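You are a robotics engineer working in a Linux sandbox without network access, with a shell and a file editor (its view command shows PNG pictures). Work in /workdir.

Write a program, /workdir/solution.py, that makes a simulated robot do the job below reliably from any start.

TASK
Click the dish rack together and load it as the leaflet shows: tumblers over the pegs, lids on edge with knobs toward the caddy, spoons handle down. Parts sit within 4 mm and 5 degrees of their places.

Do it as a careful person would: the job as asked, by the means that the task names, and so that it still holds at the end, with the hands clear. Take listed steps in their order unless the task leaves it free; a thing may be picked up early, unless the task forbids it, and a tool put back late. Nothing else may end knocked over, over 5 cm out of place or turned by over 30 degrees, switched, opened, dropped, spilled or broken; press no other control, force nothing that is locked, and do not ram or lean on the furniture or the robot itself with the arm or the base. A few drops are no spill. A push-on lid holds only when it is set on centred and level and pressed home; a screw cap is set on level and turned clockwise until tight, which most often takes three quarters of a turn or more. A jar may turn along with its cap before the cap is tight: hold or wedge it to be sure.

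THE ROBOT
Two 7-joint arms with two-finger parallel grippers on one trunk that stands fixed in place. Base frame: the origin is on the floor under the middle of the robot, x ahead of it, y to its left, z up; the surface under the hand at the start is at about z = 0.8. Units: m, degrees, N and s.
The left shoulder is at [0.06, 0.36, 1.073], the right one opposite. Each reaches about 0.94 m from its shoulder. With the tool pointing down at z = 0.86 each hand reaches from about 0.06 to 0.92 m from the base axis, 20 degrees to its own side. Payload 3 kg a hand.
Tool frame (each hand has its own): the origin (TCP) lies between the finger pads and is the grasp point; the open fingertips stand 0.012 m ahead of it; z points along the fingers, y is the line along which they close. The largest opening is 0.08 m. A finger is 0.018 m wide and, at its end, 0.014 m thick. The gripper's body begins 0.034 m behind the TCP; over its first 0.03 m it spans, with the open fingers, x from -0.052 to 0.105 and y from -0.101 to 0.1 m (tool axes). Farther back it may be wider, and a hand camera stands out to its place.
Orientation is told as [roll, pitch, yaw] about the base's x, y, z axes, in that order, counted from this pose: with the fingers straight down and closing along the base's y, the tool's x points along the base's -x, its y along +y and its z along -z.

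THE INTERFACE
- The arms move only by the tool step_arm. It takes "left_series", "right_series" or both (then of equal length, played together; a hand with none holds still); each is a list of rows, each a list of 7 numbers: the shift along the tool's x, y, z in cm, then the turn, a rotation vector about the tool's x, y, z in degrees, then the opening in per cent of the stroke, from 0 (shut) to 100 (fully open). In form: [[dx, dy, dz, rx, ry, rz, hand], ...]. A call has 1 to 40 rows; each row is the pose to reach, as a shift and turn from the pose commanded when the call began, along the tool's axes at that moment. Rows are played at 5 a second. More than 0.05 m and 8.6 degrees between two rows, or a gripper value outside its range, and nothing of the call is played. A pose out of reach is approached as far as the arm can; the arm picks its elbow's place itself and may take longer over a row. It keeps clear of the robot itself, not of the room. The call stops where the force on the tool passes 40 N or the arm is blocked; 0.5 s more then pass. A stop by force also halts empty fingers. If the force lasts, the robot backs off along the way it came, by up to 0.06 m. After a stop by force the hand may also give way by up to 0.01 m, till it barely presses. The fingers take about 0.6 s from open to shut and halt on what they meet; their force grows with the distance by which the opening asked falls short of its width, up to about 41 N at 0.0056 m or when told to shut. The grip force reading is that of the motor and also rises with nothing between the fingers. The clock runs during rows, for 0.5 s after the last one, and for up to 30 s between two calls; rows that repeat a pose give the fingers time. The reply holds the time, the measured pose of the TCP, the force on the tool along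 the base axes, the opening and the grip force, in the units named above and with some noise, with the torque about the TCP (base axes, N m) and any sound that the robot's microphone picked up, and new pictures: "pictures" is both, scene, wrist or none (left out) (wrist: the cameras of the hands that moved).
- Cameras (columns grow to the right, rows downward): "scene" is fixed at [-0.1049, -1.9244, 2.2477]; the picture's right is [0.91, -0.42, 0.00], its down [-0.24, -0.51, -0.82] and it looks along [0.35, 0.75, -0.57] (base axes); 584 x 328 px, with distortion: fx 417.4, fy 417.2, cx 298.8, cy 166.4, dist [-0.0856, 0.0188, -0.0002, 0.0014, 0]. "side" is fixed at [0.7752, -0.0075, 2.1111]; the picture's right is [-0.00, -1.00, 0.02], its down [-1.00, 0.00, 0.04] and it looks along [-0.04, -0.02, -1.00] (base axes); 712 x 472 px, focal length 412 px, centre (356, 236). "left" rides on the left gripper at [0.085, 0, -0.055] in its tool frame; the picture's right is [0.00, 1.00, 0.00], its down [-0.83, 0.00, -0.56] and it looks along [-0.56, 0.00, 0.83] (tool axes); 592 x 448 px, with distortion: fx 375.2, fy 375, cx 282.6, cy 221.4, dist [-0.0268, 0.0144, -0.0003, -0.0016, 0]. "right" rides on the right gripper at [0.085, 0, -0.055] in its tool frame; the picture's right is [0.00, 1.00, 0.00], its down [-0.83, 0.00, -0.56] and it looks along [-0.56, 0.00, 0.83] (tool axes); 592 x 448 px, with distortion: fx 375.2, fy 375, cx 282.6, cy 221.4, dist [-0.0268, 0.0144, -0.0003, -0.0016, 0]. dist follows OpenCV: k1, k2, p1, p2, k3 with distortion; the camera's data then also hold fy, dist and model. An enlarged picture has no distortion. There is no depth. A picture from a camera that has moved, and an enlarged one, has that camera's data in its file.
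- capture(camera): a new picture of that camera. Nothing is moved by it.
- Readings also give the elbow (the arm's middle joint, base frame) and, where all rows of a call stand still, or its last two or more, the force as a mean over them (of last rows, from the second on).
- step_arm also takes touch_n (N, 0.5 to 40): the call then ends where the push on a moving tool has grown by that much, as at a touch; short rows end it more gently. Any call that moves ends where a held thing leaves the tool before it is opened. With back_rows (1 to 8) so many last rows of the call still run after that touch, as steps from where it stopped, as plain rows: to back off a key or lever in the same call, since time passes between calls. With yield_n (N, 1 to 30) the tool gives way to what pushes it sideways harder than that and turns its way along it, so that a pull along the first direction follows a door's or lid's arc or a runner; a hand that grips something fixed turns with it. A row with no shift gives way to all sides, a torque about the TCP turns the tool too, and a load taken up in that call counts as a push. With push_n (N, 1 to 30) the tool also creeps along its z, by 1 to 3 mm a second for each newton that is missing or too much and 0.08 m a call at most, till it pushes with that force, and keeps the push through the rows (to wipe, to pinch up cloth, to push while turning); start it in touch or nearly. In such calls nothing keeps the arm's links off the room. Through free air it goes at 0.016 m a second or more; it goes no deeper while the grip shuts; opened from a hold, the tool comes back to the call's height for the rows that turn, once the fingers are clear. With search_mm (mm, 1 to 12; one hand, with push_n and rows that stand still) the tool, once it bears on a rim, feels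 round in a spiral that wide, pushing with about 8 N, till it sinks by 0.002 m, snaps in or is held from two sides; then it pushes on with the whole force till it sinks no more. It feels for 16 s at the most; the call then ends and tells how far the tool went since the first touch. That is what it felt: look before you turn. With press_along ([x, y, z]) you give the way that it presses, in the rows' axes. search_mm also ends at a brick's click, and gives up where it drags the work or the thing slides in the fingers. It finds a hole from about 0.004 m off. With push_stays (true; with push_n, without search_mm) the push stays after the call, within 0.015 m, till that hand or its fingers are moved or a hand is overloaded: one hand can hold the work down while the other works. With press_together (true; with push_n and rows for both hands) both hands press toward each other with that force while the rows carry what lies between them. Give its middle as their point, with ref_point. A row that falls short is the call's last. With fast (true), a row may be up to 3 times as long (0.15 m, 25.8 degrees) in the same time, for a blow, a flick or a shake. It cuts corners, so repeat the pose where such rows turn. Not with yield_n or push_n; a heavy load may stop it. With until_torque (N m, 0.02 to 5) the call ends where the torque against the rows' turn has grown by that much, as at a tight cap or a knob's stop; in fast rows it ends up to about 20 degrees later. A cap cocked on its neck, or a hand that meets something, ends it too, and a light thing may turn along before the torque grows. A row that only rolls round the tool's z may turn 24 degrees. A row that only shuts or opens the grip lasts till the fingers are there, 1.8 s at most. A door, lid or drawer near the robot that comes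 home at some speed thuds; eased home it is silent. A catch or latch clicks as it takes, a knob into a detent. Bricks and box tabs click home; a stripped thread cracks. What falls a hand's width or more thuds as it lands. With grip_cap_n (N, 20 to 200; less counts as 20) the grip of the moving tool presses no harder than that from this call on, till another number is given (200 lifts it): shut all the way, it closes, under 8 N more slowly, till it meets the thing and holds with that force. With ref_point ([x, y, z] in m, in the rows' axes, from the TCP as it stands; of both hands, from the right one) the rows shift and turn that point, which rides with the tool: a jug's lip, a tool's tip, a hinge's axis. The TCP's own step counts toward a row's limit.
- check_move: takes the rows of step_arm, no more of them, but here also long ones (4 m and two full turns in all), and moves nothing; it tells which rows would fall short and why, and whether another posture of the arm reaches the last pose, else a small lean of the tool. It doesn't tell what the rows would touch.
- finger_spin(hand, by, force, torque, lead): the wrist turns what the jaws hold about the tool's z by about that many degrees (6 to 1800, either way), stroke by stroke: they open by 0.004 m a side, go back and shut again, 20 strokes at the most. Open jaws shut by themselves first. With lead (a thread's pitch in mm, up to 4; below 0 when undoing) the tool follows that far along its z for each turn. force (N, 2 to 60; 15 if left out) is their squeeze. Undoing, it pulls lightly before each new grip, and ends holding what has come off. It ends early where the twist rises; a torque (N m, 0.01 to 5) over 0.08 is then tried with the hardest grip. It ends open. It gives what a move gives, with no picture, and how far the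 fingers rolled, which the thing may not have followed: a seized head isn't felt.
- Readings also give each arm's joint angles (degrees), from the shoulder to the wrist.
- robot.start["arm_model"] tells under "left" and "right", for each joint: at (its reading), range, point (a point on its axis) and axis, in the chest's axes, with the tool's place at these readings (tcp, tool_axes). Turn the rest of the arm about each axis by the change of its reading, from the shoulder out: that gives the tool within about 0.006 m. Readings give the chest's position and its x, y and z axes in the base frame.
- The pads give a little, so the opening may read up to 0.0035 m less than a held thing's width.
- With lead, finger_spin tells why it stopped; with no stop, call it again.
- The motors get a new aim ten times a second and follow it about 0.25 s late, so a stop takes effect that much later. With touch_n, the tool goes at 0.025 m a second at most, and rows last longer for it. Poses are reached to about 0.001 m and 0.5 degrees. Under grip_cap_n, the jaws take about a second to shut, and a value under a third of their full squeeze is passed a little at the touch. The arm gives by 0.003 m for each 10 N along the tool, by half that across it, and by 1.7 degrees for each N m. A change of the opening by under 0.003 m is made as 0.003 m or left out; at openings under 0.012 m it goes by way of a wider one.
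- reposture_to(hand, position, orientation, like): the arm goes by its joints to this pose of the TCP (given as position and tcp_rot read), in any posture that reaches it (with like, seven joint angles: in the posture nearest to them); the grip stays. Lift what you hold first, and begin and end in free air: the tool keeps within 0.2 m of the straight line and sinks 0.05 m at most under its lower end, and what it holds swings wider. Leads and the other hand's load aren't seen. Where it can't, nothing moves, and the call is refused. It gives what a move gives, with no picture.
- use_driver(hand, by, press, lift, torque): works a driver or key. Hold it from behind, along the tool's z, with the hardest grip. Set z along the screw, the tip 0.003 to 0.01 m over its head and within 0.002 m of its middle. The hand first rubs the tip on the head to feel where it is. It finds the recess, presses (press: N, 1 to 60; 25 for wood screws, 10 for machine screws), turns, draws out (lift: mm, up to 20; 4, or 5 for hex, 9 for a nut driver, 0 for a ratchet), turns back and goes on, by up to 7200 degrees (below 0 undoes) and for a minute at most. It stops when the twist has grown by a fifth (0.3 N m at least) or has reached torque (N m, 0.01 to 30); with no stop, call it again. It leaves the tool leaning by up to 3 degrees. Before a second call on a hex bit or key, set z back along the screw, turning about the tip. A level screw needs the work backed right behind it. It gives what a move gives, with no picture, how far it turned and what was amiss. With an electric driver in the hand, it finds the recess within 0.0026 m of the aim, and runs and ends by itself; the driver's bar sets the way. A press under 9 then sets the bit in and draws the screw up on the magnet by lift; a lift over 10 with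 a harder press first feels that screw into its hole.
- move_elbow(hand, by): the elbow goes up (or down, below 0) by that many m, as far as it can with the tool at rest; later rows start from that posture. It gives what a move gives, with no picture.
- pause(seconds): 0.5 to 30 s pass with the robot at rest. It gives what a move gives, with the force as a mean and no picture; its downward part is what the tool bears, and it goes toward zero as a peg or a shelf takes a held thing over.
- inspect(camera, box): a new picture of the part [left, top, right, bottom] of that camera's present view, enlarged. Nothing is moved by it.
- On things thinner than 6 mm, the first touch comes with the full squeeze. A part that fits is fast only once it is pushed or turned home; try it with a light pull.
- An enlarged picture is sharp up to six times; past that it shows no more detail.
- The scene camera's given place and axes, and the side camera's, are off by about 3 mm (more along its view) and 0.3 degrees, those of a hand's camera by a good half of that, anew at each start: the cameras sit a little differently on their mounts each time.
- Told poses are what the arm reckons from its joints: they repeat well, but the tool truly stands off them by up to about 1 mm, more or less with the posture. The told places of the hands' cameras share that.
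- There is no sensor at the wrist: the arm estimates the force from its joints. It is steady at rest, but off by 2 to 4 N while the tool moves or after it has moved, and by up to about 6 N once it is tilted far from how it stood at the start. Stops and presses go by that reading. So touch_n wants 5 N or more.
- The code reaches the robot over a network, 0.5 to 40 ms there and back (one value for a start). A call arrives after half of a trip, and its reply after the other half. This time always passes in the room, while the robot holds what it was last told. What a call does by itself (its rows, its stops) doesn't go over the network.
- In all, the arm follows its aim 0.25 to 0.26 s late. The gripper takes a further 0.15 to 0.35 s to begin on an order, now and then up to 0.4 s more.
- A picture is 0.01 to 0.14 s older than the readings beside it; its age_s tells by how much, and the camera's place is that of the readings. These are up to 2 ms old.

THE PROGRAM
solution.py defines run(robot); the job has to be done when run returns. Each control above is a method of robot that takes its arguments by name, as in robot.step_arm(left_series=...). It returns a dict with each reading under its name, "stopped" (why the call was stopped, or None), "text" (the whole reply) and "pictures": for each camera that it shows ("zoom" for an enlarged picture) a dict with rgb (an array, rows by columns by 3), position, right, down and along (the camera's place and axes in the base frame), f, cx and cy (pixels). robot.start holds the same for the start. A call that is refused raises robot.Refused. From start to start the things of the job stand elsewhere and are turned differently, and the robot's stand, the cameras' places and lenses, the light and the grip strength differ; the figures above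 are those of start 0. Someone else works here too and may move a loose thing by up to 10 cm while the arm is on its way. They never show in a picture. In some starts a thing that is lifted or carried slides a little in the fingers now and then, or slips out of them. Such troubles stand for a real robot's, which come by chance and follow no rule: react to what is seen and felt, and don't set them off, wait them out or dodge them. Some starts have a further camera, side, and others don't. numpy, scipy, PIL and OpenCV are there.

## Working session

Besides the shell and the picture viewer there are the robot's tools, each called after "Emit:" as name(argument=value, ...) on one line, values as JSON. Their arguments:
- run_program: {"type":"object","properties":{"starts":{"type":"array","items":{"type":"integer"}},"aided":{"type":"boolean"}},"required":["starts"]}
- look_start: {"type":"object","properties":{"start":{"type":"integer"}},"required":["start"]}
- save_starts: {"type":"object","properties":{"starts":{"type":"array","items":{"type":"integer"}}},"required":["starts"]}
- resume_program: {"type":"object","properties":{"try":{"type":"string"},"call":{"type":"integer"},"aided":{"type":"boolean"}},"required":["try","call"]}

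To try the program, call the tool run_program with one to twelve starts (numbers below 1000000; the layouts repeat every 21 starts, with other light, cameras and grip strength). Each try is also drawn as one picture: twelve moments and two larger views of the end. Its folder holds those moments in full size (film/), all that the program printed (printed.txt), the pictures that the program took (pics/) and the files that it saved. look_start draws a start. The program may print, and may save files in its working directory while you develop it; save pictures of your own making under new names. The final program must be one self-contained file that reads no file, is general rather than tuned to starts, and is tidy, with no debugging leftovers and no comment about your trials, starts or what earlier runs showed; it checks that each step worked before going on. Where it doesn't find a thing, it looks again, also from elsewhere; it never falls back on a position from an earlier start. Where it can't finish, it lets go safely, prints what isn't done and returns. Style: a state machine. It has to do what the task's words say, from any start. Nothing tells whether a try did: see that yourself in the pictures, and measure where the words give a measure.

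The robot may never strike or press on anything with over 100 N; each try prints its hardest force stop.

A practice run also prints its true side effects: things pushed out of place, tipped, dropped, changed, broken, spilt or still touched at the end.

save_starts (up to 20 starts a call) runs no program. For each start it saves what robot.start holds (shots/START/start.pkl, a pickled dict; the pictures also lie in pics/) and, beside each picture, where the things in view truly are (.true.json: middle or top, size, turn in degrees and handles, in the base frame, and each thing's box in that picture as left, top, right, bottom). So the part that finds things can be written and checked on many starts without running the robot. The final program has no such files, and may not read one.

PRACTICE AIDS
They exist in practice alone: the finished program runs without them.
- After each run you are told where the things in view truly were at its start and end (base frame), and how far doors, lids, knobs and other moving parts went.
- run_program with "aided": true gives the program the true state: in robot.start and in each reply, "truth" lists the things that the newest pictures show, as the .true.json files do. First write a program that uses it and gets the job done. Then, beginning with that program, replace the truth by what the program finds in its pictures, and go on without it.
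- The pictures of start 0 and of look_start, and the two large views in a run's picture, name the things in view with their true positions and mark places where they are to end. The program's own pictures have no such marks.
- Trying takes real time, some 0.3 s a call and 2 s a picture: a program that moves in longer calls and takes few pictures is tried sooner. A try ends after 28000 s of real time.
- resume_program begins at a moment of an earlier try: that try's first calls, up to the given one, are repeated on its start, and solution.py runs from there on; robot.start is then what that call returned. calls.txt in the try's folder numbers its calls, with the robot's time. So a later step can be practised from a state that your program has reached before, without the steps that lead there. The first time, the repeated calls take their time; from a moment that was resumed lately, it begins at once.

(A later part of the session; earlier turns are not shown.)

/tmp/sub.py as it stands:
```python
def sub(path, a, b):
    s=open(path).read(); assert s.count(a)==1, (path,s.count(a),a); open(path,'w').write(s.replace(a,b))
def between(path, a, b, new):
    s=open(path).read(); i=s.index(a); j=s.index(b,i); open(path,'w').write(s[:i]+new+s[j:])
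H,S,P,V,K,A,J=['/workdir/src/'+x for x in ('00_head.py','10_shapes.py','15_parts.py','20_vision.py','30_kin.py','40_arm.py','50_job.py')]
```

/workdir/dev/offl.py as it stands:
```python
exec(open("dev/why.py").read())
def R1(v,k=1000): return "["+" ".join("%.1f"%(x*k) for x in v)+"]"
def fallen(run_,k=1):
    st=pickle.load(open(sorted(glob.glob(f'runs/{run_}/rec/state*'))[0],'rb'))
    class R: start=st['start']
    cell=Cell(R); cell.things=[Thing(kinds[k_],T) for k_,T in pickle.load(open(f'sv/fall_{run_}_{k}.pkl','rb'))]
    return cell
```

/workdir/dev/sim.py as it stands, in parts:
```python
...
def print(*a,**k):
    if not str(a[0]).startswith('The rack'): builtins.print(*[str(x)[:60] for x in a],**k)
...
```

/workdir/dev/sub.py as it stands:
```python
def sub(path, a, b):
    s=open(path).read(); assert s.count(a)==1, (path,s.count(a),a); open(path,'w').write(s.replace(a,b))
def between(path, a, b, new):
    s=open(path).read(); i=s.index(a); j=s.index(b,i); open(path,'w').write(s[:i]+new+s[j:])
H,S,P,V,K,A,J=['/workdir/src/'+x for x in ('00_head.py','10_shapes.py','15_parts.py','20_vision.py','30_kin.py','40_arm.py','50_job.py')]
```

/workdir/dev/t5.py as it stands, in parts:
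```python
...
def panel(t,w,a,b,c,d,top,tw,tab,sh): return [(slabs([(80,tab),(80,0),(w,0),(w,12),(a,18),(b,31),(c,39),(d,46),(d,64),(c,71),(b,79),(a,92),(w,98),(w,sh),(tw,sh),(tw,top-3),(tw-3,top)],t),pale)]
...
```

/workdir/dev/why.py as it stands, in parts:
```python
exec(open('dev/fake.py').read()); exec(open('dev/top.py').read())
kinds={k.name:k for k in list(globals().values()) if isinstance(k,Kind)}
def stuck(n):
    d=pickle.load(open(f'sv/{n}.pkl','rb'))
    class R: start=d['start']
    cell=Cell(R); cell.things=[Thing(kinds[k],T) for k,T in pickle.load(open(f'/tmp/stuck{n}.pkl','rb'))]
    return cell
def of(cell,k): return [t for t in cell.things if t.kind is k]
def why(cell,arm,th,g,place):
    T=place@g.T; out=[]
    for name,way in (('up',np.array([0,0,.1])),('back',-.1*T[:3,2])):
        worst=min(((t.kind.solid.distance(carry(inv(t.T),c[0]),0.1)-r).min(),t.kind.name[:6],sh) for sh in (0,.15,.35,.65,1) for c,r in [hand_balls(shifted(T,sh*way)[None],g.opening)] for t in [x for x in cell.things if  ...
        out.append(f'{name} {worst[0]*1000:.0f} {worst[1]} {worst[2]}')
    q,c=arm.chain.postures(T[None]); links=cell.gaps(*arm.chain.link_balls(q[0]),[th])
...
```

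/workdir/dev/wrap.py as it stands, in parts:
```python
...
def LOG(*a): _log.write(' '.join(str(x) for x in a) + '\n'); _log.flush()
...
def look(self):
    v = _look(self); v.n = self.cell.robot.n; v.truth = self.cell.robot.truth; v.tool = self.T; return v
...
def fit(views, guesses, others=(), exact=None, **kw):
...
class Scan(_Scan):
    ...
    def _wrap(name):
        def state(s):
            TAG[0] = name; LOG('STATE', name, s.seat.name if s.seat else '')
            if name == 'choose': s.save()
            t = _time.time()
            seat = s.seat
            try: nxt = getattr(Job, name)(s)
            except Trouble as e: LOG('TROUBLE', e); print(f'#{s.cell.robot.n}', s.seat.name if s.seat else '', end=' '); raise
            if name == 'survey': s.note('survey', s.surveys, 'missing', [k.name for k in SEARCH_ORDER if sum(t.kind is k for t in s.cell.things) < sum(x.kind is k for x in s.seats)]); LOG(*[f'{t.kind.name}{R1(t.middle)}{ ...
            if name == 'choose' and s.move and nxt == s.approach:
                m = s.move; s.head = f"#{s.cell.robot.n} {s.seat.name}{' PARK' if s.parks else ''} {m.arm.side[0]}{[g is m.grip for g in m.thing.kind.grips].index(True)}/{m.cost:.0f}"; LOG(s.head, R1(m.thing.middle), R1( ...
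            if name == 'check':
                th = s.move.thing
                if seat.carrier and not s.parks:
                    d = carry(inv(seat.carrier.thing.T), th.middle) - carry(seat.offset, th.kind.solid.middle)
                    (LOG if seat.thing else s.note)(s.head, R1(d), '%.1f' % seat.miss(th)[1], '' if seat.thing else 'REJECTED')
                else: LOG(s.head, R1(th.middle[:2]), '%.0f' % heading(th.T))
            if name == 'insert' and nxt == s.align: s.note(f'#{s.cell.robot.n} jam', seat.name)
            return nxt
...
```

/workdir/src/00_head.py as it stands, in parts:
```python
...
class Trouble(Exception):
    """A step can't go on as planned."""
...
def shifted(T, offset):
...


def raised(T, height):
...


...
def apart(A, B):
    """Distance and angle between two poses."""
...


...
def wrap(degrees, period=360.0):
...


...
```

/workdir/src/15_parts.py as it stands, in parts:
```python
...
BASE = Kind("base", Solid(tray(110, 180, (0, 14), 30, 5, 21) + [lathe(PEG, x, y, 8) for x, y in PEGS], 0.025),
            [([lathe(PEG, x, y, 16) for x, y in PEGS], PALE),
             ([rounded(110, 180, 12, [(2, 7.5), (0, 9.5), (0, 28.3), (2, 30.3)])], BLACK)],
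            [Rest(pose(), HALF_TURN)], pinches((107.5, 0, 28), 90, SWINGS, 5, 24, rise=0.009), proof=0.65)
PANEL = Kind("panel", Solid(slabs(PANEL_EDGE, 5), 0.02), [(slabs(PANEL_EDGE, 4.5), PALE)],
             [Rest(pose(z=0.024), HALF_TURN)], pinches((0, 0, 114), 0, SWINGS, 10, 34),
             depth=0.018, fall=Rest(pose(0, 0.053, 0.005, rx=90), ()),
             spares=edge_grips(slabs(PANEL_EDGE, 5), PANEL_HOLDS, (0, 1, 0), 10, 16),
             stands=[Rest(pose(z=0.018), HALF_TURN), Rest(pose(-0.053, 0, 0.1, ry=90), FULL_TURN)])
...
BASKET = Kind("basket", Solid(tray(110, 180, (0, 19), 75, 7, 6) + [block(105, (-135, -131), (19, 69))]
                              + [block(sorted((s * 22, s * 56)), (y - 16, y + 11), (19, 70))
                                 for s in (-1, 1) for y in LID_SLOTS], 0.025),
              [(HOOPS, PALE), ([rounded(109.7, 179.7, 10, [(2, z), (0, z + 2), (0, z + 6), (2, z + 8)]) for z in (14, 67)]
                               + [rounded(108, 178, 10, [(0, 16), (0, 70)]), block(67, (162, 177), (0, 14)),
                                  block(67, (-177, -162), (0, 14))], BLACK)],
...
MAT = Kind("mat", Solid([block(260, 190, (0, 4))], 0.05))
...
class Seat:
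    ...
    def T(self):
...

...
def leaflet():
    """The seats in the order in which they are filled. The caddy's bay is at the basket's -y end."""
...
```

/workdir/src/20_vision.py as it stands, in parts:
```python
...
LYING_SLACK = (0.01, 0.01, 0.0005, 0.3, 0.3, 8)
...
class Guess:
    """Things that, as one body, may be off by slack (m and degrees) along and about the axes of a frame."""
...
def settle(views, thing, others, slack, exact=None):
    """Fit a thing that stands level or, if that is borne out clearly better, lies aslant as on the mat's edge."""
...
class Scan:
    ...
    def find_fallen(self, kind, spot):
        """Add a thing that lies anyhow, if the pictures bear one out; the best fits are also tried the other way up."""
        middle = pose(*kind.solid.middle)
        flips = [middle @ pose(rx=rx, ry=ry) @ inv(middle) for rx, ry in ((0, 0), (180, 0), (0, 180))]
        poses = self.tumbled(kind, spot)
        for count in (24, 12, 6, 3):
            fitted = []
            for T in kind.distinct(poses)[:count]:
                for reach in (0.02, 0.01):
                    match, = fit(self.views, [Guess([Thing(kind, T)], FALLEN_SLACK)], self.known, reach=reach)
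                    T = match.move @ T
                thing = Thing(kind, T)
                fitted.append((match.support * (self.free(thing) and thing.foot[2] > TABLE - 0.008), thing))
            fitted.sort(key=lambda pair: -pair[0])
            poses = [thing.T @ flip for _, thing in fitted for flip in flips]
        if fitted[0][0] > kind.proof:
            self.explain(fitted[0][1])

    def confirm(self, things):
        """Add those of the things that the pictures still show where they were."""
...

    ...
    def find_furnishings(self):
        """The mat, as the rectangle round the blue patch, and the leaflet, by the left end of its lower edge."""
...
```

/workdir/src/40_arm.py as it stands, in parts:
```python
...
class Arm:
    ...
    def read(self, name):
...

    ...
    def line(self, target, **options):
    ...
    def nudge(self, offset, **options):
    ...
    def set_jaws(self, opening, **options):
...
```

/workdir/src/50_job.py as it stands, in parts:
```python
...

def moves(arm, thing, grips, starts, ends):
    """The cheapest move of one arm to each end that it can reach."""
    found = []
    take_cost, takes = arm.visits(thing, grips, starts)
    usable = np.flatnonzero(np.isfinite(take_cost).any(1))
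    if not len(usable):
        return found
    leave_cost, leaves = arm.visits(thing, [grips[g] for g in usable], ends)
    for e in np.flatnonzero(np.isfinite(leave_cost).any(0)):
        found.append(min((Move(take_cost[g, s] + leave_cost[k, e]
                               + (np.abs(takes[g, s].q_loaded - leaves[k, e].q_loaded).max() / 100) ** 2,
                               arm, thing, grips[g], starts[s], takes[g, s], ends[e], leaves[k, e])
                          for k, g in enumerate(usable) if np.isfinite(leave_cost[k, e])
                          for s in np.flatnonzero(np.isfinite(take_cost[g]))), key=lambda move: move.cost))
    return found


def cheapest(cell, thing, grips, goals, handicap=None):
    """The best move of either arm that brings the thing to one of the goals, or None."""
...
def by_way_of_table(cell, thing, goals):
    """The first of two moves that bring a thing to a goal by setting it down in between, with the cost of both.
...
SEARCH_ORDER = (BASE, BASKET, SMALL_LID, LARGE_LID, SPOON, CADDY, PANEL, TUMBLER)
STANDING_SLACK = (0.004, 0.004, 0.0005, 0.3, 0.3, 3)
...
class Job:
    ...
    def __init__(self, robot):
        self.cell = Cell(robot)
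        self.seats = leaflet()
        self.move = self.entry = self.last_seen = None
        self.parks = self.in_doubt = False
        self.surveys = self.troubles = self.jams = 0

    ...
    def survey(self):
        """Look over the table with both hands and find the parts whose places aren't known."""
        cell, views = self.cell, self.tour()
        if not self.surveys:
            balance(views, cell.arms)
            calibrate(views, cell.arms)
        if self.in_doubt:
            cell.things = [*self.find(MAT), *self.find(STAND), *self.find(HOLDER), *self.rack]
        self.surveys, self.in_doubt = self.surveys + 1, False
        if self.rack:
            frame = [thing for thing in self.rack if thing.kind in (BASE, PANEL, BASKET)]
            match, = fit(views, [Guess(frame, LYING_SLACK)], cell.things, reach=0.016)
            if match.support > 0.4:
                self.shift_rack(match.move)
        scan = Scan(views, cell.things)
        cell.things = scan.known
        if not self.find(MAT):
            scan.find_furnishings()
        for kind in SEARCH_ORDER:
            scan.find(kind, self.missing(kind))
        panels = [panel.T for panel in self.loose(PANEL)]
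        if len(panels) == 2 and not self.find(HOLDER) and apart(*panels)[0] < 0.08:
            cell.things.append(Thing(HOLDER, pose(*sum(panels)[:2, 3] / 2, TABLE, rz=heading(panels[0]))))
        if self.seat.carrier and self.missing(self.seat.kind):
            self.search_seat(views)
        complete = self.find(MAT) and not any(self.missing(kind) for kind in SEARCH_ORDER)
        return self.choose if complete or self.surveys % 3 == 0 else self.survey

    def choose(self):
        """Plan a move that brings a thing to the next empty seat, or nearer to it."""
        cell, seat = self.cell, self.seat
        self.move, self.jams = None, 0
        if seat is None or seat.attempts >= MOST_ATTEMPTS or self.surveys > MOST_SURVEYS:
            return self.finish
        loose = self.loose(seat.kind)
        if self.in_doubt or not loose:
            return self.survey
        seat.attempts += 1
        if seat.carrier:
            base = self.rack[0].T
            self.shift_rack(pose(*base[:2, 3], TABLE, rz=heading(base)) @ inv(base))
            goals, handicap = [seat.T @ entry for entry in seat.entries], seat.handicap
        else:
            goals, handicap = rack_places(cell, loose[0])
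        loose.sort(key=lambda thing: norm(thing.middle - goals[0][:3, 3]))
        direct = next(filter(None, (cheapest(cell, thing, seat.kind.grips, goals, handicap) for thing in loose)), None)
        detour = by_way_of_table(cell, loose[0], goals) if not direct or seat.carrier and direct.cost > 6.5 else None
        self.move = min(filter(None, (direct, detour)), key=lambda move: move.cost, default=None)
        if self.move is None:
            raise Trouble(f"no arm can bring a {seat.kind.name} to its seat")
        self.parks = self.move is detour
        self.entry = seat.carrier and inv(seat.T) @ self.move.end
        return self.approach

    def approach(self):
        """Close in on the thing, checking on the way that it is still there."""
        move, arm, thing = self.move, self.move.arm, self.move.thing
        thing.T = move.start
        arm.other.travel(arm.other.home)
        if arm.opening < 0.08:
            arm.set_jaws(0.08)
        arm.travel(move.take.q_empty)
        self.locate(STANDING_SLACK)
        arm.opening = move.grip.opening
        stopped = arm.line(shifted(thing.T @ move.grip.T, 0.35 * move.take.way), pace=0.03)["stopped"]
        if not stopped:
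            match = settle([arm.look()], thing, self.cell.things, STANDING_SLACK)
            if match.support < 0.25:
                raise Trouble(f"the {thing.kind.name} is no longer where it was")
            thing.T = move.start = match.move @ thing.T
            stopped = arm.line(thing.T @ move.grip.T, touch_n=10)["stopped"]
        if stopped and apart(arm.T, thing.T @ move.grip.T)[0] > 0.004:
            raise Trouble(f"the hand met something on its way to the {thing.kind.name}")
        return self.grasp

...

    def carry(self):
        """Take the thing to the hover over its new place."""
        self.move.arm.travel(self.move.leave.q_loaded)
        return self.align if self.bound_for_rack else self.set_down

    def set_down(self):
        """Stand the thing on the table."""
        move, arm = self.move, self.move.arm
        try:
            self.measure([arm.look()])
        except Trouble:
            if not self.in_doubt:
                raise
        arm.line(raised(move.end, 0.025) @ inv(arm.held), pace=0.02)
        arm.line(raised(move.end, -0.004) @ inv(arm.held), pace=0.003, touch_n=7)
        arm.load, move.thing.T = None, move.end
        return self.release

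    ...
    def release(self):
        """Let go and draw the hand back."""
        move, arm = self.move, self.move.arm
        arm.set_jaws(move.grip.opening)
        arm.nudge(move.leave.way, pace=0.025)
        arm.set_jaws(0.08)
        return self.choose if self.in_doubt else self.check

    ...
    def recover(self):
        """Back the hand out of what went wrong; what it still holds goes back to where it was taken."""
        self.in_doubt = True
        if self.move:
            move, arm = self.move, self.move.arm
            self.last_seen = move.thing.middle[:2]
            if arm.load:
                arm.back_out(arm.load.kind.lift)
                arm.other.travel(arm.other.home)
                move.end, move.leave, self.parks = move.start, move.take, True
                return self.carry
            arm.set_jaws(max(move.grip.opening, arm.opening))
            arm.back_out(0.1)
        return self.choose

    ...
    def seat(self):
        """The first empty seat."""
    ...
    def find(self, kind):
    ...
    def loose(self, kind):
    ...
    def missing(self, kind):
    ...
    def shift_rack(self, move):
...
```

```bash
cd /workdir && export OMP_NUM_THREADS=1 && cat > /tmp/ed.py <<'E'
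exec(open('/workdir/dev/sub.py').read())
between(J,"        if self.in_doubt:\n            cell.things = [*self.find(MAT)","        panels = [panel.T",'''        if self.rack:
            frame = [thing for thing in self.rack if thing.kind in (BASE, PANEL, BASKET)]
            match, = fit(views, [Guess(frame, LYING_SLACK)], cell.things, reach=0.016)
            if match.support > 0.4:
                self.shift_rack(match.move)
        doubted = [thing for kind in SEARCH_ORDER for thing in self.loose(kind) if self.in_doubt]
        self.surveys, self.in_doubt = self.surveys + 1, False
        scan = Scan(views, [thing for thing in cell.things if thing not in doubted])
        cell.things = scan.known
        scan.confirm(doubted)
        if not self.find(MAT):
            scan.find_furnishings()
        for kind in SEARCH_ORDER:
            scan.find(kind, self.missing(kind))
        for kind in SEARCH_ORDER:
            if self.missing(kind) and self.last_seen is not None:
                scan.find_fallen(kind, self.last_seen)
''')
between(J,"        loose.sort(key=lambda thing: norm(thing.middle - goals[0]","        self.entry = ",'''        loose.sort(key=lambda thing: norm(thing.middle - goals[0][:3, 3]))
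        for things in ([thing for thing in loose if thing.fallen], [thing for thing in loose if not thing.fallen]):
            direct = first(cheapest(cell, thing, seat.kind.grips, goals, handicap) for thing in things)
            awkward = not direct or seat.carrier and direct.cost > 6.5
            detour = first(by_way_of_table(cell, thing, goals) for thing in things[:1 if direct else None] if awkward)
            self.move = min(filter(None, (direct, detour)), key=lambda move: move.cost, default=None)
            if self.move:
                break
        else:
            raise Trouble(f"no arm can bring a {seat.kind.name} to its seat")
        self.parks = self.move is detour
''')
sub(J,"def moves(","def first(options):\n    return next(filter(None, options), None)\n\n\ndef moves(")
between(J,"        arm.opening = move.grip.opening\n","    def carry(self):",'''        arm.opening, catch = move.take.grip.opening, move.take.grip.T
        stopped = arm.line(shifted(thing.T @ catch, 0.35 * move.take.way), pace=0.03)["stopped"]
        if not stopped:
            match = settle([arm.look()], thing, self.cell.things, STANDING_SLACK)
            if match.support < 0.25:
                raise Trouble(f"the {thing.kind.name} is no longer where it was")
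            thing.T = move.start = match.move @ thing.T
            stopped = arm.line(thing.T @ catch, touch_n=10)["stopped"]
        if stopped and apart(arm.T, thing.T @ catch)[0] > 0.004:
            raise Trouble(f"the hand met something on its way to the {thing.kind.name}")
        return self.grasp

    def grasp(self):
        """Shut the jaws and lift the thing."""
        move, arm, thing = self.move, self.move.arm, self.move.thing
        arm.set_jaws(0.0)
        held = inv(move.grip.T) @ move.take.grip.T @ inv(arm.T) @ thing.T
        if move.take.heave.any():
            arm.nudge(move.take.heave, pace=0.012)
        if abs(arm.width - move.grip.width) > 0.0035:
            raise Trouble(f"the jaws missed the {thing.kind.name}")
        arm.load, arm.held, arm.grip = thing, held, move.grip
        for height, pace in ((0.01, 0.01), (thing.kind.lift - 0.01, 0.03)):
            if arm.nudge((0, 0, height), pace=pace)["stopped"]:
                raise Trouble(f"the {thing.kind.name} didn't come up")
        return self.carry

''')
between(J,"        arm.line(raised(move.end, 0.025)","        arm.load, move.thing.T = None, move.end",'''        landing = shifted(move.end @ move.leave.grip.T, move.leave.heave) @ inv(move.grip.T) @ inv(arm.held)
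        arm.line(raised(landing, 0.025), pace=0.02)
        arm.line(raised(landing, -0.004), pace=0.003, touch_n=7)
''')
sub(J,'''        arm.set_jaws(move.grip.opening)
        arm.nudge(move.leave.way''','''        arm.set_jaws(move.leave.grip.opening)
        if move.leave.heave.any():
            arm.nudge(-move.leave.heave, pace=0.012)
        arm.nudge(move.leave.way''')
sub(J,"arm.set_jaws(max(move.grip.opening, arm.opening))","arm.set_jaws(max(move.take.grip.opening, arm.opening))")
sub(V,"        if fitted[0][0] > kind.proof:","        if fitted[0][0] > max(kind.proof, 0.65):")
sub('dev/wrap.py',"{m.arm.side[0]}{[g is m.grip for g in m.thing.kind.grips].index(True)}/{m.cost:.0f}","{m.arm.side[0]}{[g is m.grip for g in [*m.thing.kind.grips, *m.thing.kind.spares]].index(True)}/{m.cost:.0f}{' scoop%.0f' % apart(m.take.grip.T, m.grip.T)[1] if m.take.heave.any() else ''}")
sub('dev/wrap.py',"; LOG(s.head, R1(m.thing.middle)","; (s.note if m.thing.fallen else LOG)(s.head, R1(m.thing.middle)")
E
python /tmp/ed.py; cat > /tmp/t.py <<'E'
exec(open('dev/offl.py').read())
for n in (0,1,2,3,5,6,8,10,11,12):
    cell=fallen(f'032_start{n}'); th=[t for t in of(cell,PANEL) if t.fallen and abs(t.T[2,2])<.9][0]; t=time.time(); out=[]
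    base=of(cell,BASE)[0]; seats=leaflet()[1:3]; seats=[s for s in seats if all(norm(p.T[:3,3]-(base.T@s.offset)[:3,3])>0.01 for p in of(cell,PANEL))]
    goals=[base.T@seats[0].offset]
    d=cheapest(cell,th,PANEL.grips,goals); m=by_way_of_table(cell,th,goals)
    print(n,'%.0fs'%(time.time()-t),d and d.cost,m and (m.arm.side,round(m.cost,1),R1(m.end[:3,3]),R1(m.end[:3,2],1),R1((m.end@m.grip.T)[:3,2],1),m.leave.heave.any()))
E
python /tmp/t.py
```

```text
0 14s None ('left', np.float64(7.8), '[660.0 370.0 818.0]', '[0.0 0.0 1.0]', '[0.0 0.0 -1.0]', np.False_)
1 4s None ('right', np.float64(7.9), '[460.0 245.0 818.0]', '[0.0 0.0 1.0]', '[0.0 1.0 0.0]', np.False_)
2 40s None ('left', np.float64(6.0), '[635.0 145.0 818.0]', '[0.0 0.0 1.0]', '[0.4 0.6 -0.7]', np.False_)
3 2s None ('right', np.float64(12.3), '[636.5 115.9 900.0]', '[-0.5 -0.9 0.0]', '[-0.0 -0.0 -1.0]', np.False_)
5 51s None ('left', np.float64(6.2), '[685.0 245.0 818.0]', '[0.0 0.0 1.0]', '[0.0 0.0 -1.0]', np.False_)
6 39s None ('right', np.float64(8.3), '[610.0 73.0 900.0]', '[-0.0 -1.0 0.0]', '[-0.0 -0.4 -0.9]', np.False_)
8 6s None ('left', np.float64(7.1), '[610.0 -155.0 818.0]', '[0.0 0.0 1.0]', '[-0.0 -0.9 -0.4]', np.False_)
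10 20s None ('right', np.float64(6.1), '[635.0 -180.0 818.0]', '[0.0 0.0 1.0]', '[0.0 0.3 -0.9]', np.False_)
11 11s None ('right', np.float64(11.8), '[588.0 -55.0 900.0]', '[-1.0 0.0 0.0]', '[-1.0 0.0 0.0]', np.True_)
12 11s None ('right', np.float64(6.3), '[610.0 20.0 818.0]', '[0.0 0.0 1.0]', '[0.0 0.9 -0.4]', np.False_)
```

Emit:
run_program(starts=[0,1,2,3,5,8,10,12], aided=true)

```text
start 0: the program ran to its end; ended at 296 s after 188 calls; force stops 0; side effects: none; picture: runs/035_start0/film.png
truly, at the start (base frame, m): rack base middle [0.881, -0.001, 0.829], turned -80.0 degrees; small tumbler middle [0.469, -0.372, 0.844], turned -93.0 degrees; small tumbler middle [0.465, -0.477, 0.844], turned -93.0 degrees; small tumbler middle [0.46, -0.582, 0.844], turned -93.0 degrees; small tumbler middle [0.564, -0.376, 0.844], turned -93.0 degrees; small tumbler middle [0.56, -0.481, 0.844], turned -93.0 degrees; small tumbler middle [0.555, -0.586, 0.844], turned -93.0 degrees; rack basket middle [0.877, 0.356, 0.837], turned -93.0 degrees; large washed lid middle [0.858, -0.404, 0.823], turned -93.0 degrees; large washed lid middle [0.85, -0.589, 0.823], turned -93.0 degrees; small washed lid middle [0.691, -0.432, 0.823], turned -83.0 degrees; small washed lid middle [0.686, -0.594, 0.823], turned 11.0 degrees; spoon caddy middle [0.5, 0.463, 0.842], turned 51.0 degrees; red-handled spoon middle [0.528, 0.023, 0.805], turned 96.0 degrees; red-handled spoon middle [0.484, -0.047, 0.805], turned 91.0 degrees; red-handled spoon middle [0.545, -0.102, 0.805], turned 94.0 degrees
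truly, at the end (base frame, m): rack base middle [0.763, -0.021, 0.829], turned -5.0 degrees; small tumbler middle [0.469, -0.372, 0.844], turned -93.0 degrees; small tumbler middle [0.465, -0.477, 0.844], turned -93.0 degrees; small tumbler middle [0.46, -0.582, 0.844], turned -93.0 degrees; small tumbler middle [0.564, -0.376, 0.844], turned -93.0 degrees; small tumbler middle [0.56, -0.481, 0.844], turned -93.0 degrees; small tumbler middle [0.555, -0.586, 0.844], turned -93.0 degrees; rack basket middle [0.879, 0.389, 0.837], turned -94.0 degrees; large washed lid middle [0.858, -0.404, 0.823], turned -93.0 degrees; large washed lid middle [0.85, -0.589, 0.823], turned -93.0 degrees; small washed lid middle [0.691, -0.432, 0.823], turned -83.0 degrees; small washed lid middle [0.686, -0.594, 0.823], turned 11.0 degrees; spoon caddy middle [0.5, 0.463, 0.842], turned 51.0 degrees; red-handled spoon middle [0.528, 0.023, 0.805], turned 96.0 degrees; red-handled spoon middle [0.484, -0.047, 0.805], turned 91.0 degrees; red-handled spoon middle [0.545, -0.102, 0.805], turned 94.0 degrees
survey 1 missing []
DROP end panel 1 leg 2/2 share 0.60 [754.3 147.8 1009.0]
carry: the panel has left the hand
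survey 2 missing []
#102 end panel 1 PARK l18/12 scoop55 [781.0 182.9 827.3] [635.0 142.0 900.0]
#121 end panel 1 l3/2 [638.3 202.7 900.0] [776.5 148.0 829.0]
Not done: tumbler 1, tumbler 2, tumbler 3, tumbler 4, tumbler 5, tumbler 6, basket, lid 1, lid 2, lid 3, lid 4, caddy, spoon 1, spoon 2, spoon 3, spoon 4, spoon 5
calls 188 sim 295.4 real 663

start 1: the program ran to its end; ended at 471 s after 275 calls; force stops 0; side effects: drain panel on the floor; picture: runs/035_start1/film.png
truly, at the start (base frame, m): rack base middle [0.874, -0.021, 0.829], turned -97.0 degrees; small tumbler middle [0.469, -0.418, 0.844], turned -91.0 degrees; small tumbler middle [0.468, -0.523, 0.844], turned -91.0 degrees; small tumbler middle [0.467, -0.628, 0.844], turned -91.0 degrees; small tumbler middle [0.564, -0.419, 0.844], turned -91.0 degrees; small tumbler middle [0.563, -0.524, 0.844], turned -91.0 degrees; small tumbler middle [0.562, -0.629, 0.844], turned -91.0 degrees; rack basket middle [0.831, 0.325, 0.837], turned -174.0 degrees; large washed lid middle [0.859, -0.438, 0.823], turned -91.0 degrees; large washed lid middle [0.857, -0.623, 0.823], turned -91.0 degrees; small washed lid middle [0.692, -0.324, 0.822], turned 110.0 degrees; small washed lid middle [0.687, -0.606, 0.823], turned -91.0 degrees; spoon caddy middle [0.572, 0.456, 0.842], turned -94.0 degrees; red-handled spoon middle [0.518, 0.041, 0.805], turned 89.0 degrees; red-handled spoon middle [0.54, -0.039, 0.805], turned 82.0 degrees; red-handled spoon middle [0.5, -0.111, 0.805], turned 95.0 degrees
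truly, at the end (base frame, m): rack base middle [0.76, -0.069, 0.829], turned 176.0 degrees; small tumbler middle [0.469, -0.418, 0.844], turned -91.0 degrees; small tumbler middle [0.468, -0.523, 0.844], turned -91.0 degrees; small tumbler middle [0.467, -0.628, 0.844], turned -91.0 degrees; small tumbler middle [0.564, -0.419, 0.844], turned -91.0 degrees; small tumbler middle [0.563, -0.524, 0.844], turned -91.0 degrees; small tumbler middle [0.562, -0.629, 0.844], turned -91.0 degrees; rack basket middle [0.831, 0.325, 0.837], turned -174.0 degrees; large washed lid middle [0.859, -0.438, 0.823], turned -91.0 degrees; large washed lid middle [0.857, -0.623, 0.823], turned -91.0 degrees; small washed lid middle [0.692, -0.324, 0.822], turned 110.0 degrees; small washed lid middle [0.687, -0.606, 0.823], turned -91.0 degrees; spoon caddy middle [0.572, 0.456, 0.842], turned -94.0 degrees; red-handled spoon middle [0.518, 0.041, 0.805], turned 89.0 degrees; red-handled spoon middle [0.527, -0.044, 0.805], turned 66.0 degrees; red-handled spoon middle [0.5, -0.111, 0.805], turned 95.0 degrees
survey 1 missing []
DROP end panel 2 leg 1/3 share 0.42 [594.7 74.7 992.7]
carry: the panel has left the hand
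survey 2 missing []
#135 end panel 2 PARK r12/6 scoop55 [630.0 26.0 842.6] [460.0 245.0 818.0]
  #152 heard: thud, thud
  #153 heard: thud
#154 end panel 2 check: the panel is no longer where it was
survey 3 missing []
#195 end panel 2 choose: no arm can bring a panel to its seat
survey 4 missing ['panel']
survey 5 missing ['panel']
Not done: end panel 2, tumbler 1, tumbler 2, tumbler 3, tumbler 4, tumbler 5, tumbler 6, basket, lid 1, lid 2, lid 3, lid 4, caddy, spoon 1, spoon 2, spoon 3, spoon 4, spoon 5
calls 275 sim 470.8 real 887

start 2: the program ran to its end; ended at 423 s after 241 calls; force stops 0; side effects: none; picture: runs/035_start2/film.png
truly, at the start (base frame, m): rack base middle [0.745, -0.072, 0.829], turned 171.0 degrees; small tumbler middle [0.46, -0.369, 0.844], turned -91.0 degrees; small tumbler middle [0.458, -0.474, 0.844], turned -91.0 degrees; small tumbler middle [0.456, -0.579, 0.844], turned -91.0 degrees; small tumbler middle [0.555, -0.371, 0.844], turned -91.0 degrees; small tumbler middle [0.553, -0.476, 0.844], turned -91.0 degrees; small tumbler middle [0.551, -0.581, 0.844], turned -91.0 degrees; rack basket middle [0.904, 0.353, 0.837], turned -160.0 degrees; large washed lid middle [0.849, -0.391, 0.823], turned -91.0 degrees; large washed lid middle [0.846, -0.576, 0.823], turned -91.0 degrees; small washed lid middle [0.679, -0.393, 0.823], turned -91.0 degrees; small washed lid middle [0.684, -0.633, 0.823], turned 10.0 degrees; spoon caddy middle [0.606, 0.473, 0.842], turned 0.0 degrees; red-handled spoon middle [0.486, 0.096, 0.805], turned 83.0 degrees; red-handled spoon middle [0.512, 0.024, 0.805], turned 95.0 degrees; red-handled spoon middle [0.512, -0.044, 0.805], turned 89.0 degrees
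truly, at the end (base frame, m): rack base middle [0.768, -0.089, 0.829], turned 180.0 degrees; small tumbler middle [0.46, -0.369, 0.844], turned -91.0 degrees; small tumbler middle [0.458, -0.474, 0.844], turned -91.0 degrees; small tumbler middle [0.456, -0.579, 0.844], turned -91.0 degrees; small tumbler middle [0.555, -0.371, 0.844], turned -91.0 degrees; small tumbler middle [0.553, -0.476, 0.844], turned -91.0 degrees; small tumbler middle [0.551, -0.581, 0.844], turned -91.0 degrees; rack basket middle [0.904, 0.353, 0.837], turned -160.0 degrees; large washed lid middle [0.849, -0.391, 0.823], turned -91.0 degrees; large washed lid middle [0.846, -0.576, 0.823], turned -91.0 degrees; small washed lid middle [0.679, -0.393, 0.823], turned -91.0 degrees; small washed lid middle [0.684, -0.633, 0.823], turned 10.0 degrees; spoon caddy middle [0.606, 0.473, 0.842], turned 0.0 degrees; red-handled spoon middle [0.486, 0.096, 0.805], turned 83.0 degrees; red-handled spoon middle [0.512, 0.024, 0.805], turned 95.0 degrees; red-handled spoon middle [0.512, -0.044, 0.805], turned 89.0 degrees
survey 1 missing []
DROP end panel 1 leg 1/1 share 0.14 [643.0 288.6 998.3]
carry: the panel has left the hand
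survey 2 missing ['panel']
survey 3 missing []
#139 end panel 1 PARK l39/9 scoop55 [652.5 212.7 823.8] [661.5 190.9 900.0]
#162 end panel 1 check: the panel is no longer where it was
survey 4 missing ['panel']
survey 5 missing []
Not done: end panel 1, end panel 2, tumbler 1, tumbler 2, tumbler 3, tumbler 4, tumbler 5, tumbler 6, basket, lid 1, lid 2, lid 3, lid 4, caddy, spoon 1, spoon 2, spoon 3, spoon 4, spoon 5
calls 241 sim 423.4 real 813

start 3: the program ran to its end; ended at 525 s after 354 calls; force stops 0; side effects: none; picture: runs/035_start3/film.png
truly, at the start (base frame, m): rack base middle [0.797, -0.098, 0.829], turned -163.0 degrees; small tumbler middle [0.467, -0.405, 0.844], turned -91.0 degrees; small tumbler middle [0.464, -0.51, 0.844], turned -91.0 degrees; small tumbler middle [0.461, -0.615, 0.844], turned -91.0 degrees; small tumbler middle [0.562, -0.408, 0.844], turned -91.0 degrees; small tumbler middle [0.559, -0.513, 0.844], turned -91.0 degrees; small tumbler middle [0.556, -0.618, 0.844], turned -91.0 degrees; rack basket middle [0.726, 0.358, 0.837], turned 177.0 degrees; large washed lid middle [0.856, -0.43, 0.823], turned -91.0 degrees; large washed lid middle [0.851, -0.615, 0.823], turned -91.0 degrees; small washed lid middle [0.686, -0.431, 0.823], turned -91.0 degrees; small washed lid middle [0.682, -0.596, 0.823], turned -91.0 degrees; spoon caddy middle [0.517, 0.431, 0.842], turned -63.0 degrees; red-handled spoon middle [0.5, 0.044, 0.805], turned 92.0 degrees; red-handled spoon middle [0.526, -0.021, 0.805], turned 100.0 degrees; red-handled spoon middle [0.516, -0.099, 0.805], turned 99.0 degrees
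truly, at the end (base frame, m): rack base middle [0.758, -0.106, 0.829], turned 179.0 degrees; small tumbler middle [0.467, -0.405, 0.844], turned -91.0 degrees; small tumbler middle [0.464, -0.51, 0.844], turned -91.0 degrees; small tumbler middle [0.461, -0.615, 0.844], turned -91.0 degrees; small tumbler middle [0.562, -0.408, 0.844], turned -91.0 degrees; small tumbler middle [0.559, -0.513, 0.844], turned -91.0 degrees; small tumbler middle [0.556, -0.618, 0.844], turned -91.0 degrees; rack basket middle [0.725, 0.382, 0.837], turned -178.0 degrees; large washed lid middle [0.856, -0.43, 0.823], turned -91.0 degrees; large washed lid middle [0.851, -0.615, 0.823], turned -91.0 degrees; small washed lid middle [0.686, -0.431, 0.823], turned -91.0 degrees; small washed lid middle [0.682, -0.596, 0.823], turned -91.0 degrees; spoon caddy middle [0.517, 0.431, 0.842], turned -63.0 degrees; red-handled spoon middle [0.5, 0.044, 0.805], turned 92.0 degrees; red-handled spoon middle [0.526, -0.021, 0.805], turned 100.0 degrees; red-handled spoon middle [0.516, -0.099, 0.805], turned 99.0 degrees
survey 1 missing []
DROP end panel 1 leg 2/2 share 0.48 [660.0 119.8 1026.5]
  #58 heard: thud
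carry: the panel has left the hand
survey 2 missing []
#101 end panel 1 PARK l36/6 scoop42 [663.5 88.7 832.2] [785.0 120.0 818.0]
#119 end panel 1 check: the panel is no longer where it was
survey 3 missing []
#179 jam end panel 1
#188 jam end panel 1
#197 jam end panel 1
#206 jam end panel 1
#215 jam end panel 1
#223 end panel 1 insert: the panel doesn't go into its seat
survey 4 missing []
#272 end panel 1 PARK l12/7 scoop55 [789.7 105.5 824.9] [635.0 120.0 818.0]
Not done: tumbler 1, tumbler 2, tumbler 3, tumbler 4, tumbler 5, tumbler 6, basket, lid 1, lid 2, lid 3, lid 4, caddy, spoon 1, spoon 2, spoon 3, spoon 4, spoon 5
calls 354 sim 524.7 real 1020

start 5: the program ran to its end; ended at 559 s after 435 calls; force stops 0; side effects: none; picture: runs/035_start5/film.png
truly, at the start (base frame, m): rack base middle [0.813, -0.056, 0.829], turned -79.0 degrees; small tumbler middle [0.463, -0.438, 0.844], turned -87.0 degrees; small tumbler middle [0.468, -0.543, 0.844], turned -87.0 degrees; small tumbler middle [0.473, -0.648, 0.844], turned -87.0 degrees; small tumbler middle [0.557, -0.433, 0.844], turned -87.0 degrees; small tumbler middle [0.563, -0.538, 0.844], turned -87.0 degrees; small tumbler middle [0.568, -0.643, 0.844], turned -87.0 degrees; rack basket middle [0.944, 0.342, 0.837], turned -57.0 degrees; large washed lid middle [0.848, -0.325, 0.822], turned 7.0 degrees; large washed lid middle [0.867, -0.663, 0.823], turned -171.0 degrees; small washed lid middle [0.683, -0.447, 0.823], turned -87.0 degrees; small washed lid middle [0.675, -0.626, 0.823], turned -175.0 degrees; spoon caddy middle [0.494, 0.451, 0.842], turned 52.0 degrees; red-handled spoon middle [0.495, 0.025, 0.805], turned 98.0 degrees; red-handled spoon middle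 [0.52, -0.048, 0.805], turned 94.0 degrees; red-handled spoon middle [0.507, -0.115, 0.805], turned 88.0 degrees
truly, at the end (base frame, m): rack base middle [0.759, -0.048, 0.829], turned 0.0 degrees; small tumbler middle [0.463, -0.438, 0.844], turned -87.0 degrees; small tumbler middle [0.468, -0.543, 0.844], turned -87.0 degrees; small tumbler middle [0.473, -0.648, 0.844], turned -87.0 degrees; small tumbler middle [0.557, -0.433, 0.844], turned -87.0 degrees; small tumbler middle [0.563, -0.538, 0.844], turned -87.0 degrees; small tumbler middle [0.568, -0.643, 0.844], turned -87.0 degrees; rack basket middle [0.944, 0.342, 0.837], turned -57.0 degrees; large washed lid middle [0.848, -0.325, 0.822], turned 7.0 degrees; large washed lid middle [0.867, -0.663, 0.823], turned -171.0 degrees; small washed lid middle [0.683, -0.447, 0.823], turned -87.0 degrees; small washed lid middle [0.675, -0.626, 0.823], turned -175.0 degrees; spoon caddy middle [0.494, 0.451, 0.842], turned 52.0 degrees; red-handled spoon middle [0.495, 0.025, 0.805], turned 98.0 degrees; red-handled spoon middle [0.52, -0.048, 0.805], turned 94.0 degrees; red-handled spoon middle [0.507, -0.115, 0.805], turned 88.0 degrees
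survey 1 missing []
DROP end panel 1 leg 1/1 share 0.49 [692.6 171.8 1001.6]
carry: the panel has left the hand
survey 2 missing []
#120 jam end panel 1
#129 jam end panel 1
#138 jam end panel 1
#147 jam end panel 1
#156 jam end panel 1
#164 end panel 1 insert: the panel doesn't go into its seat
survey 3 missing []
#231 jam end panel 1
#240 jam end panel 1
#249 jam end panel 1
#258 jam end panel 1
#267 jam end panel 1
#275 end panel 1 insert: the panel doesn't go into its seat
survey 4 missing []
#342 jam end panel 1
#351 jam end panel 1
#360 jam end panel 1
#369 jam end panel 1
#378 jam end panel 1
#386 end panel 1 insert: the panel doesn't go into its seat
survey 5 missing []
Not done: end panel 1, end panel 2, tumbler 1, tumbler 2, tumbler 3, tumbler 4, tumbler 5, tumbler 6, basket, lid 1, lid 2, lid 3, lid 4, caddy, spoon 1, spoon 2, spoon 3, spoon 4, spoon 5
calls 434 sim 559.1 real 999

start 8: the program ran to its end; ended at 256 s after 165 calls; force stops 0; side effects: none; picture: runs/035_start8/film.png
truly, at the start (base frame, m): rack base middle [0.726, -0.098, 0.829], turned -180.0 degrees; small tumbler middle [0.466, -0.378, 0.844], turned -92.0 degrees; small tumbler middle [0.463, -0.483, 0.844], turned -92.0 degrees; small tumbler middle [0.46, -0.588, 0.844], turned -92.0 degrees; small tumbler middle [0.561, -0.38, 0.844], turned -92.0 degrees; small tumbler middle [0.558, -0.485, 0.844], turned -92.0 degrees; small tumbler middle [0.555, -0.59, 0.844], turned -92.0 degrees; rack basket middle [0.814, 0.363, 0.837], turned 162.0 degrees; large washed lid middle [0.855, -0.404, 0.823], turned -92.0 degrees; large washed lid middle [0.85, -0.589, 0.823], turned -92.0 degrees; small washed lid middle [0.697, -0.37, 0.823], turned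 -7.0 degrees; small washed lid middle [0.68, -0.569, 0.823], turned -92.0 degrees; spoon caddy middle [0.565, 0.466, 0.842], turned -66.0 degrees; red-handled spoon middle [0.509, 0.036, 0.805], turned 82.0 degrees; red-handled spoon middle [0.509, -0.032, 0.805], turned 94.0 degrees; red-handled spoon middle [0.504, -0.105, 0.805], turned 93.0 degrees
truly, at the end (base frame, m): rack base middle [0.761, -0.09, 0.829], turned -180.0 degrees; small tumbler middle [0.466, -0.378, 0.844], turned -92.0 degrees; small tumbler middle [0.463, -0.483, 0.844], turned -92.0 degrees; small tumbler middle [0.46, -0.588, 0.844], turned -92.0 degrees; small tumbler middle [0.561, -0.38, 0.844], turned -92.0 degrees; small tumbler middle [0.558, -0.485, 0.844], turned -92.0 degrees; small tumbler middle [0.555, -0.59, 0.844], turned -92.0 degrees; rack basket middle [0.814, 0.363, 0.837], turned 162.0 degrees; large washed lid middle [0.855, -0.404, 0.823], turned -92.0 degrees; large washed lid middle [0.85, -0.589, 0.823], turned -92.0 degrees; small washed lid middle [0.697, -0.37, 0.823], turned -7.0 degrees; small washed lid middle [0.68, -0.569, 0.823], turned -92.0 degrees; spoon caddy middle [0.565, 0.466, 0.842], turned -66.0 degrees; red-handled spoon middle [0.509, 0.036, 0.805], turned 82.0 degrees; red-handled spoon middle [0.509, -0.032, 0.805], turned 94.0 degrees; red-handled spoon middle [0.504, -0.105, 0.805], turned 93.0 degrees
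survey 1 missing []
DROP end panel 1 leg 1/2 share 0.15 [610.1 207.9 1002.3]
carry: the panel has left the hand
survey 2 missing []
#99 end panel 1 l2/2 [610.0 210.8 893.2] [760.8 79.7 829.0]
Not done: tumbler 1, tumbler 2, tumbler 3, tumbler 4, tumbler 5, tumbler 6, basket, lid 1, lid 2, lid 3, lid 4, caddy, spoon 1, spoon 2, spoon 3, spoon 4, spoon 5
calls 165 sim 255.5 real 495

start 10: the program ran to its end; ended at 393 s after 248 calls; force stops 0; side effects: none; picture: runs/035_start10/film.png
truly, at the start (base frame, m): rack base middle [0.833, -0.039, 0.829], turned -104.0 degrees; small tumbler middle [0.45, -0.44, 0.844], turned -90.0 degrees; small tumbler middle [0.451, -0.545, 0.844], turned -90.0 degrees; small tumbler middle [0.452, -0.65, 0.844], turned -90.0 degrees; small tumbler middle [0.545, -0.44, 0.844], turned -90.0 degrees; small tumbler middle [0.546, -0.545, 0.844], turned -90.0 degrees; small tumbler middle [0.547, -0.65, 0.844], turned -90.0 degrees; rack basket middle [0.845, 0.35, 0.837], turned -176.0 degrees; large washed lid middle [0.861, -0.334, 0.822], turned -86.0 degrees; large washed lid middle [0.842, -0.637, 0.823], turned -90.0 degrees; small washed lid middle [0.7, -0.361, 0.823], turned 1.0 degrees; small washed lid middle [0.672, -0.624, 0.823], turned -90.0 degrees; spoon caddy middle [0.543, 0.402, 0.842], turned 81.0 degrees; red-handled spoon middle [0.508, 0.029, 0.805], turned 94.0 degrees; red-handled spoon middle [0.523, -0.045, 0.805], turned 95.0 degrees; red-handled spoon middle [0.525, -0.11, 0.805], turned 85.0 degrees
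truly, at the end (base frame, m): rack base middle [0.761, -0.061, 0.829], turned -176.0 degrees; small tumbler middle [0.45, -0.44, 0.844], turned -90.0 degrees; small tumbler middle [0.451, -0.545, 0.844], turned -90.0 degrees; small tumbler middle [0.452, -0.65, 0.844], turned -90.0 degrees; small tumbler middle [0.545, -0.44, 0.844], turned -90.0 degrees; small tumbler middle [0.546, -0.545, 0.844], turned -90.0 degrees; small tumbler middle [0.547, -0.65, 0.844], turned -90.0 degrees; rack basket middle [0.845, 0.35, 0.837], turned -176.0 degrees; large washed lid middle [0.861, -0.334, 0.822], turned -86.0 degrees; large washed lid middle [0.842, -0.637, 0.823], turned -90.0 degrees; small washed lid middle [0.7, -0.361, 0.823], turned 1.0 degrees; small washed lid middle [0.672, -0.624, 0.823], turned -90.0 degrees; spoon caddy middle [0.543, 0.402, 0.842], turned 81.0 degrees; red-handled spoon middle [0.508, 0.029, 0.805], turned 94.0 degrees; red-handled spoon middle [0.507, -0.086, 0.805], turned 87.0 degrees; red-handled spoon middle [0.525, -0.112, 0.805], turned 81.0 degrees
survey 1 missing []
DROP end panel 2 leg 1/2 share 0.89 [557.1 84.6 1115.0]
  #93 heard: thud
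carry: the panel has left the hand
survey 2 missing []
#134 end panel 2 choose: no arm can bring a panel to its seat
survey 3 missing []
#172 end panel 2 choose: no arm can bring a panel to its seat
survey 4 missing []
#210 end panel 2 choose: no arm can bring a panel to its seat
survey 5 missing []
Not done: end panel 2, tumbler 1, tumbler 2, tumbler 3, tumbler 4, tumbler 5, tumbler 6, basket, lid 1, lid 2, lid 3, lid 4, caddy, spoon 1, spoon 2, spoon 3, spoon 4, spoon 5
calls 248 sim 392.8 real 778

start 12: the program ran to its end; ended at 463 s after 272 calls; force stops 0; side effects: none; picture: runs/035_start12/film.png
truly, at the start (base frame, m): rack base middle [0.738, -0.05, 0.829], turned 180.0 degrees; small tumbler middle [0.47, -0.35, 0.844], turned -88.0 degrees; small tumbler middle [0.473, -0.455, 0.844], turned -88.0 degrees; small tumbler middle [0.476, -0.56, 0.844], turned -88.0 degrees; small tumbler middle [0.565, -0.347, 0.844], turned -88.0 degrees; small tumbler middle [0.568, -0.452, 0.844], turned -88.0 degrees; small tumbler middle [0.571, -0.557, 0.844], turned -88.0 degrees; rack basket middle [0.907, 0.381, 0.837], turned -170.0 degrees; large washed lid middle [0.861, -0.354, 0.823], turned -88.0 degrees; large washed lid middle [0.866, -0.539, 0.823], turned -88.0 degrees; small washed lid middle [0.691, -0.364, 0.823], turned -88.0 degrees; small washed lid middle [0.699, -0.605, 0.823], turned 93.0 degrees; spoon caddy middle [0.55, 0.454, 0.842], turned -19.0 degrees; red-handled spoon middle [0.519, 0.115, 0.805], turned 99.0 degrees; red-handled spoon middle [0.52, 0.026, 0.805], turned 84.0 degrees; red-handled spoon middle [0.496, -0.057, 0.805], turned 92.0 degrees
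truly, at the end (base frame, m): rack base middle [0.76, -0.049, 0.829], turned -180.0 degrees; small tumbler middle [0.47, -0.35, 0.844], turned -88.0 degrees; small tumbler middle [0.473, -0.455, 0.844], turned -88.0 degrees; small tumbler middle [0.476, -0.56, 0.844], turned -88.0 degrees; small tumbler middle [0.565, -0.347, 0.844], turned -88.0 degrees; small tumbler middle [0.568, -0.452, 0.844], turned -88.0 degrees; small tumbler middle [0.571, -0.557, 0.844], turned -88.0 degrees; rack basket middle [0.907, 0.381, 0.837], turned -170.0 degrees; large washed lid middle [0.861, -0.354, 0.823], turned -88.0 degrees; large washed lid middle [0.866, -0.539, 0.823], turned -88.0 degrees; small washed lid middle [0.691, -0.364, 0.823], turned -88.0 degrees; small washed lid middle [0.699, -0.605, 0.823], turned 93.0 degrees; spoon caddy middle [0.55, 0.454, 0.842], turned -19.0 degrees; red-handled spoon middle [0.516, 0.114, 0.805], turned 102.0 degrees; red-handled spoon middle [0.508, 0.027, 0.805], turned 53.0 degrees; red-handled spoon middle [0.489, -0.054, 0.805], turned 88.0 degrees
survey 1 missing []
DROP end panel 2 leg 1/3 share 0.89 [603.3 150.0 1073.6]
  #95 heard: thud
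carry: the panel has left the hand
survey 2 missing []
#138 end panel 2 PARK r33/6 scoop25 [644.2 -35.8 842.8] [610.0 20.0 818.0]
#156 end panel 2 check: the panel is no longer where it was
survey 3 missing ['spoon']
#195 end panel 2 choose: no arm can bring a panel to its seat
survey 4 missing ['spoon']
survey 5 missing ['spoon']
Not done: end panel 2, tumbler 1, tumbler 2, tumbler 3, tumbler 4, tumbler 5, tumbler 6, basket, lid 1, lid 2, lid 3, lid 4, caddy, spoon 1, spoon 2, spoon 3, spoon 4, spoon 5
calls 271 sim 462.9 real 962
```

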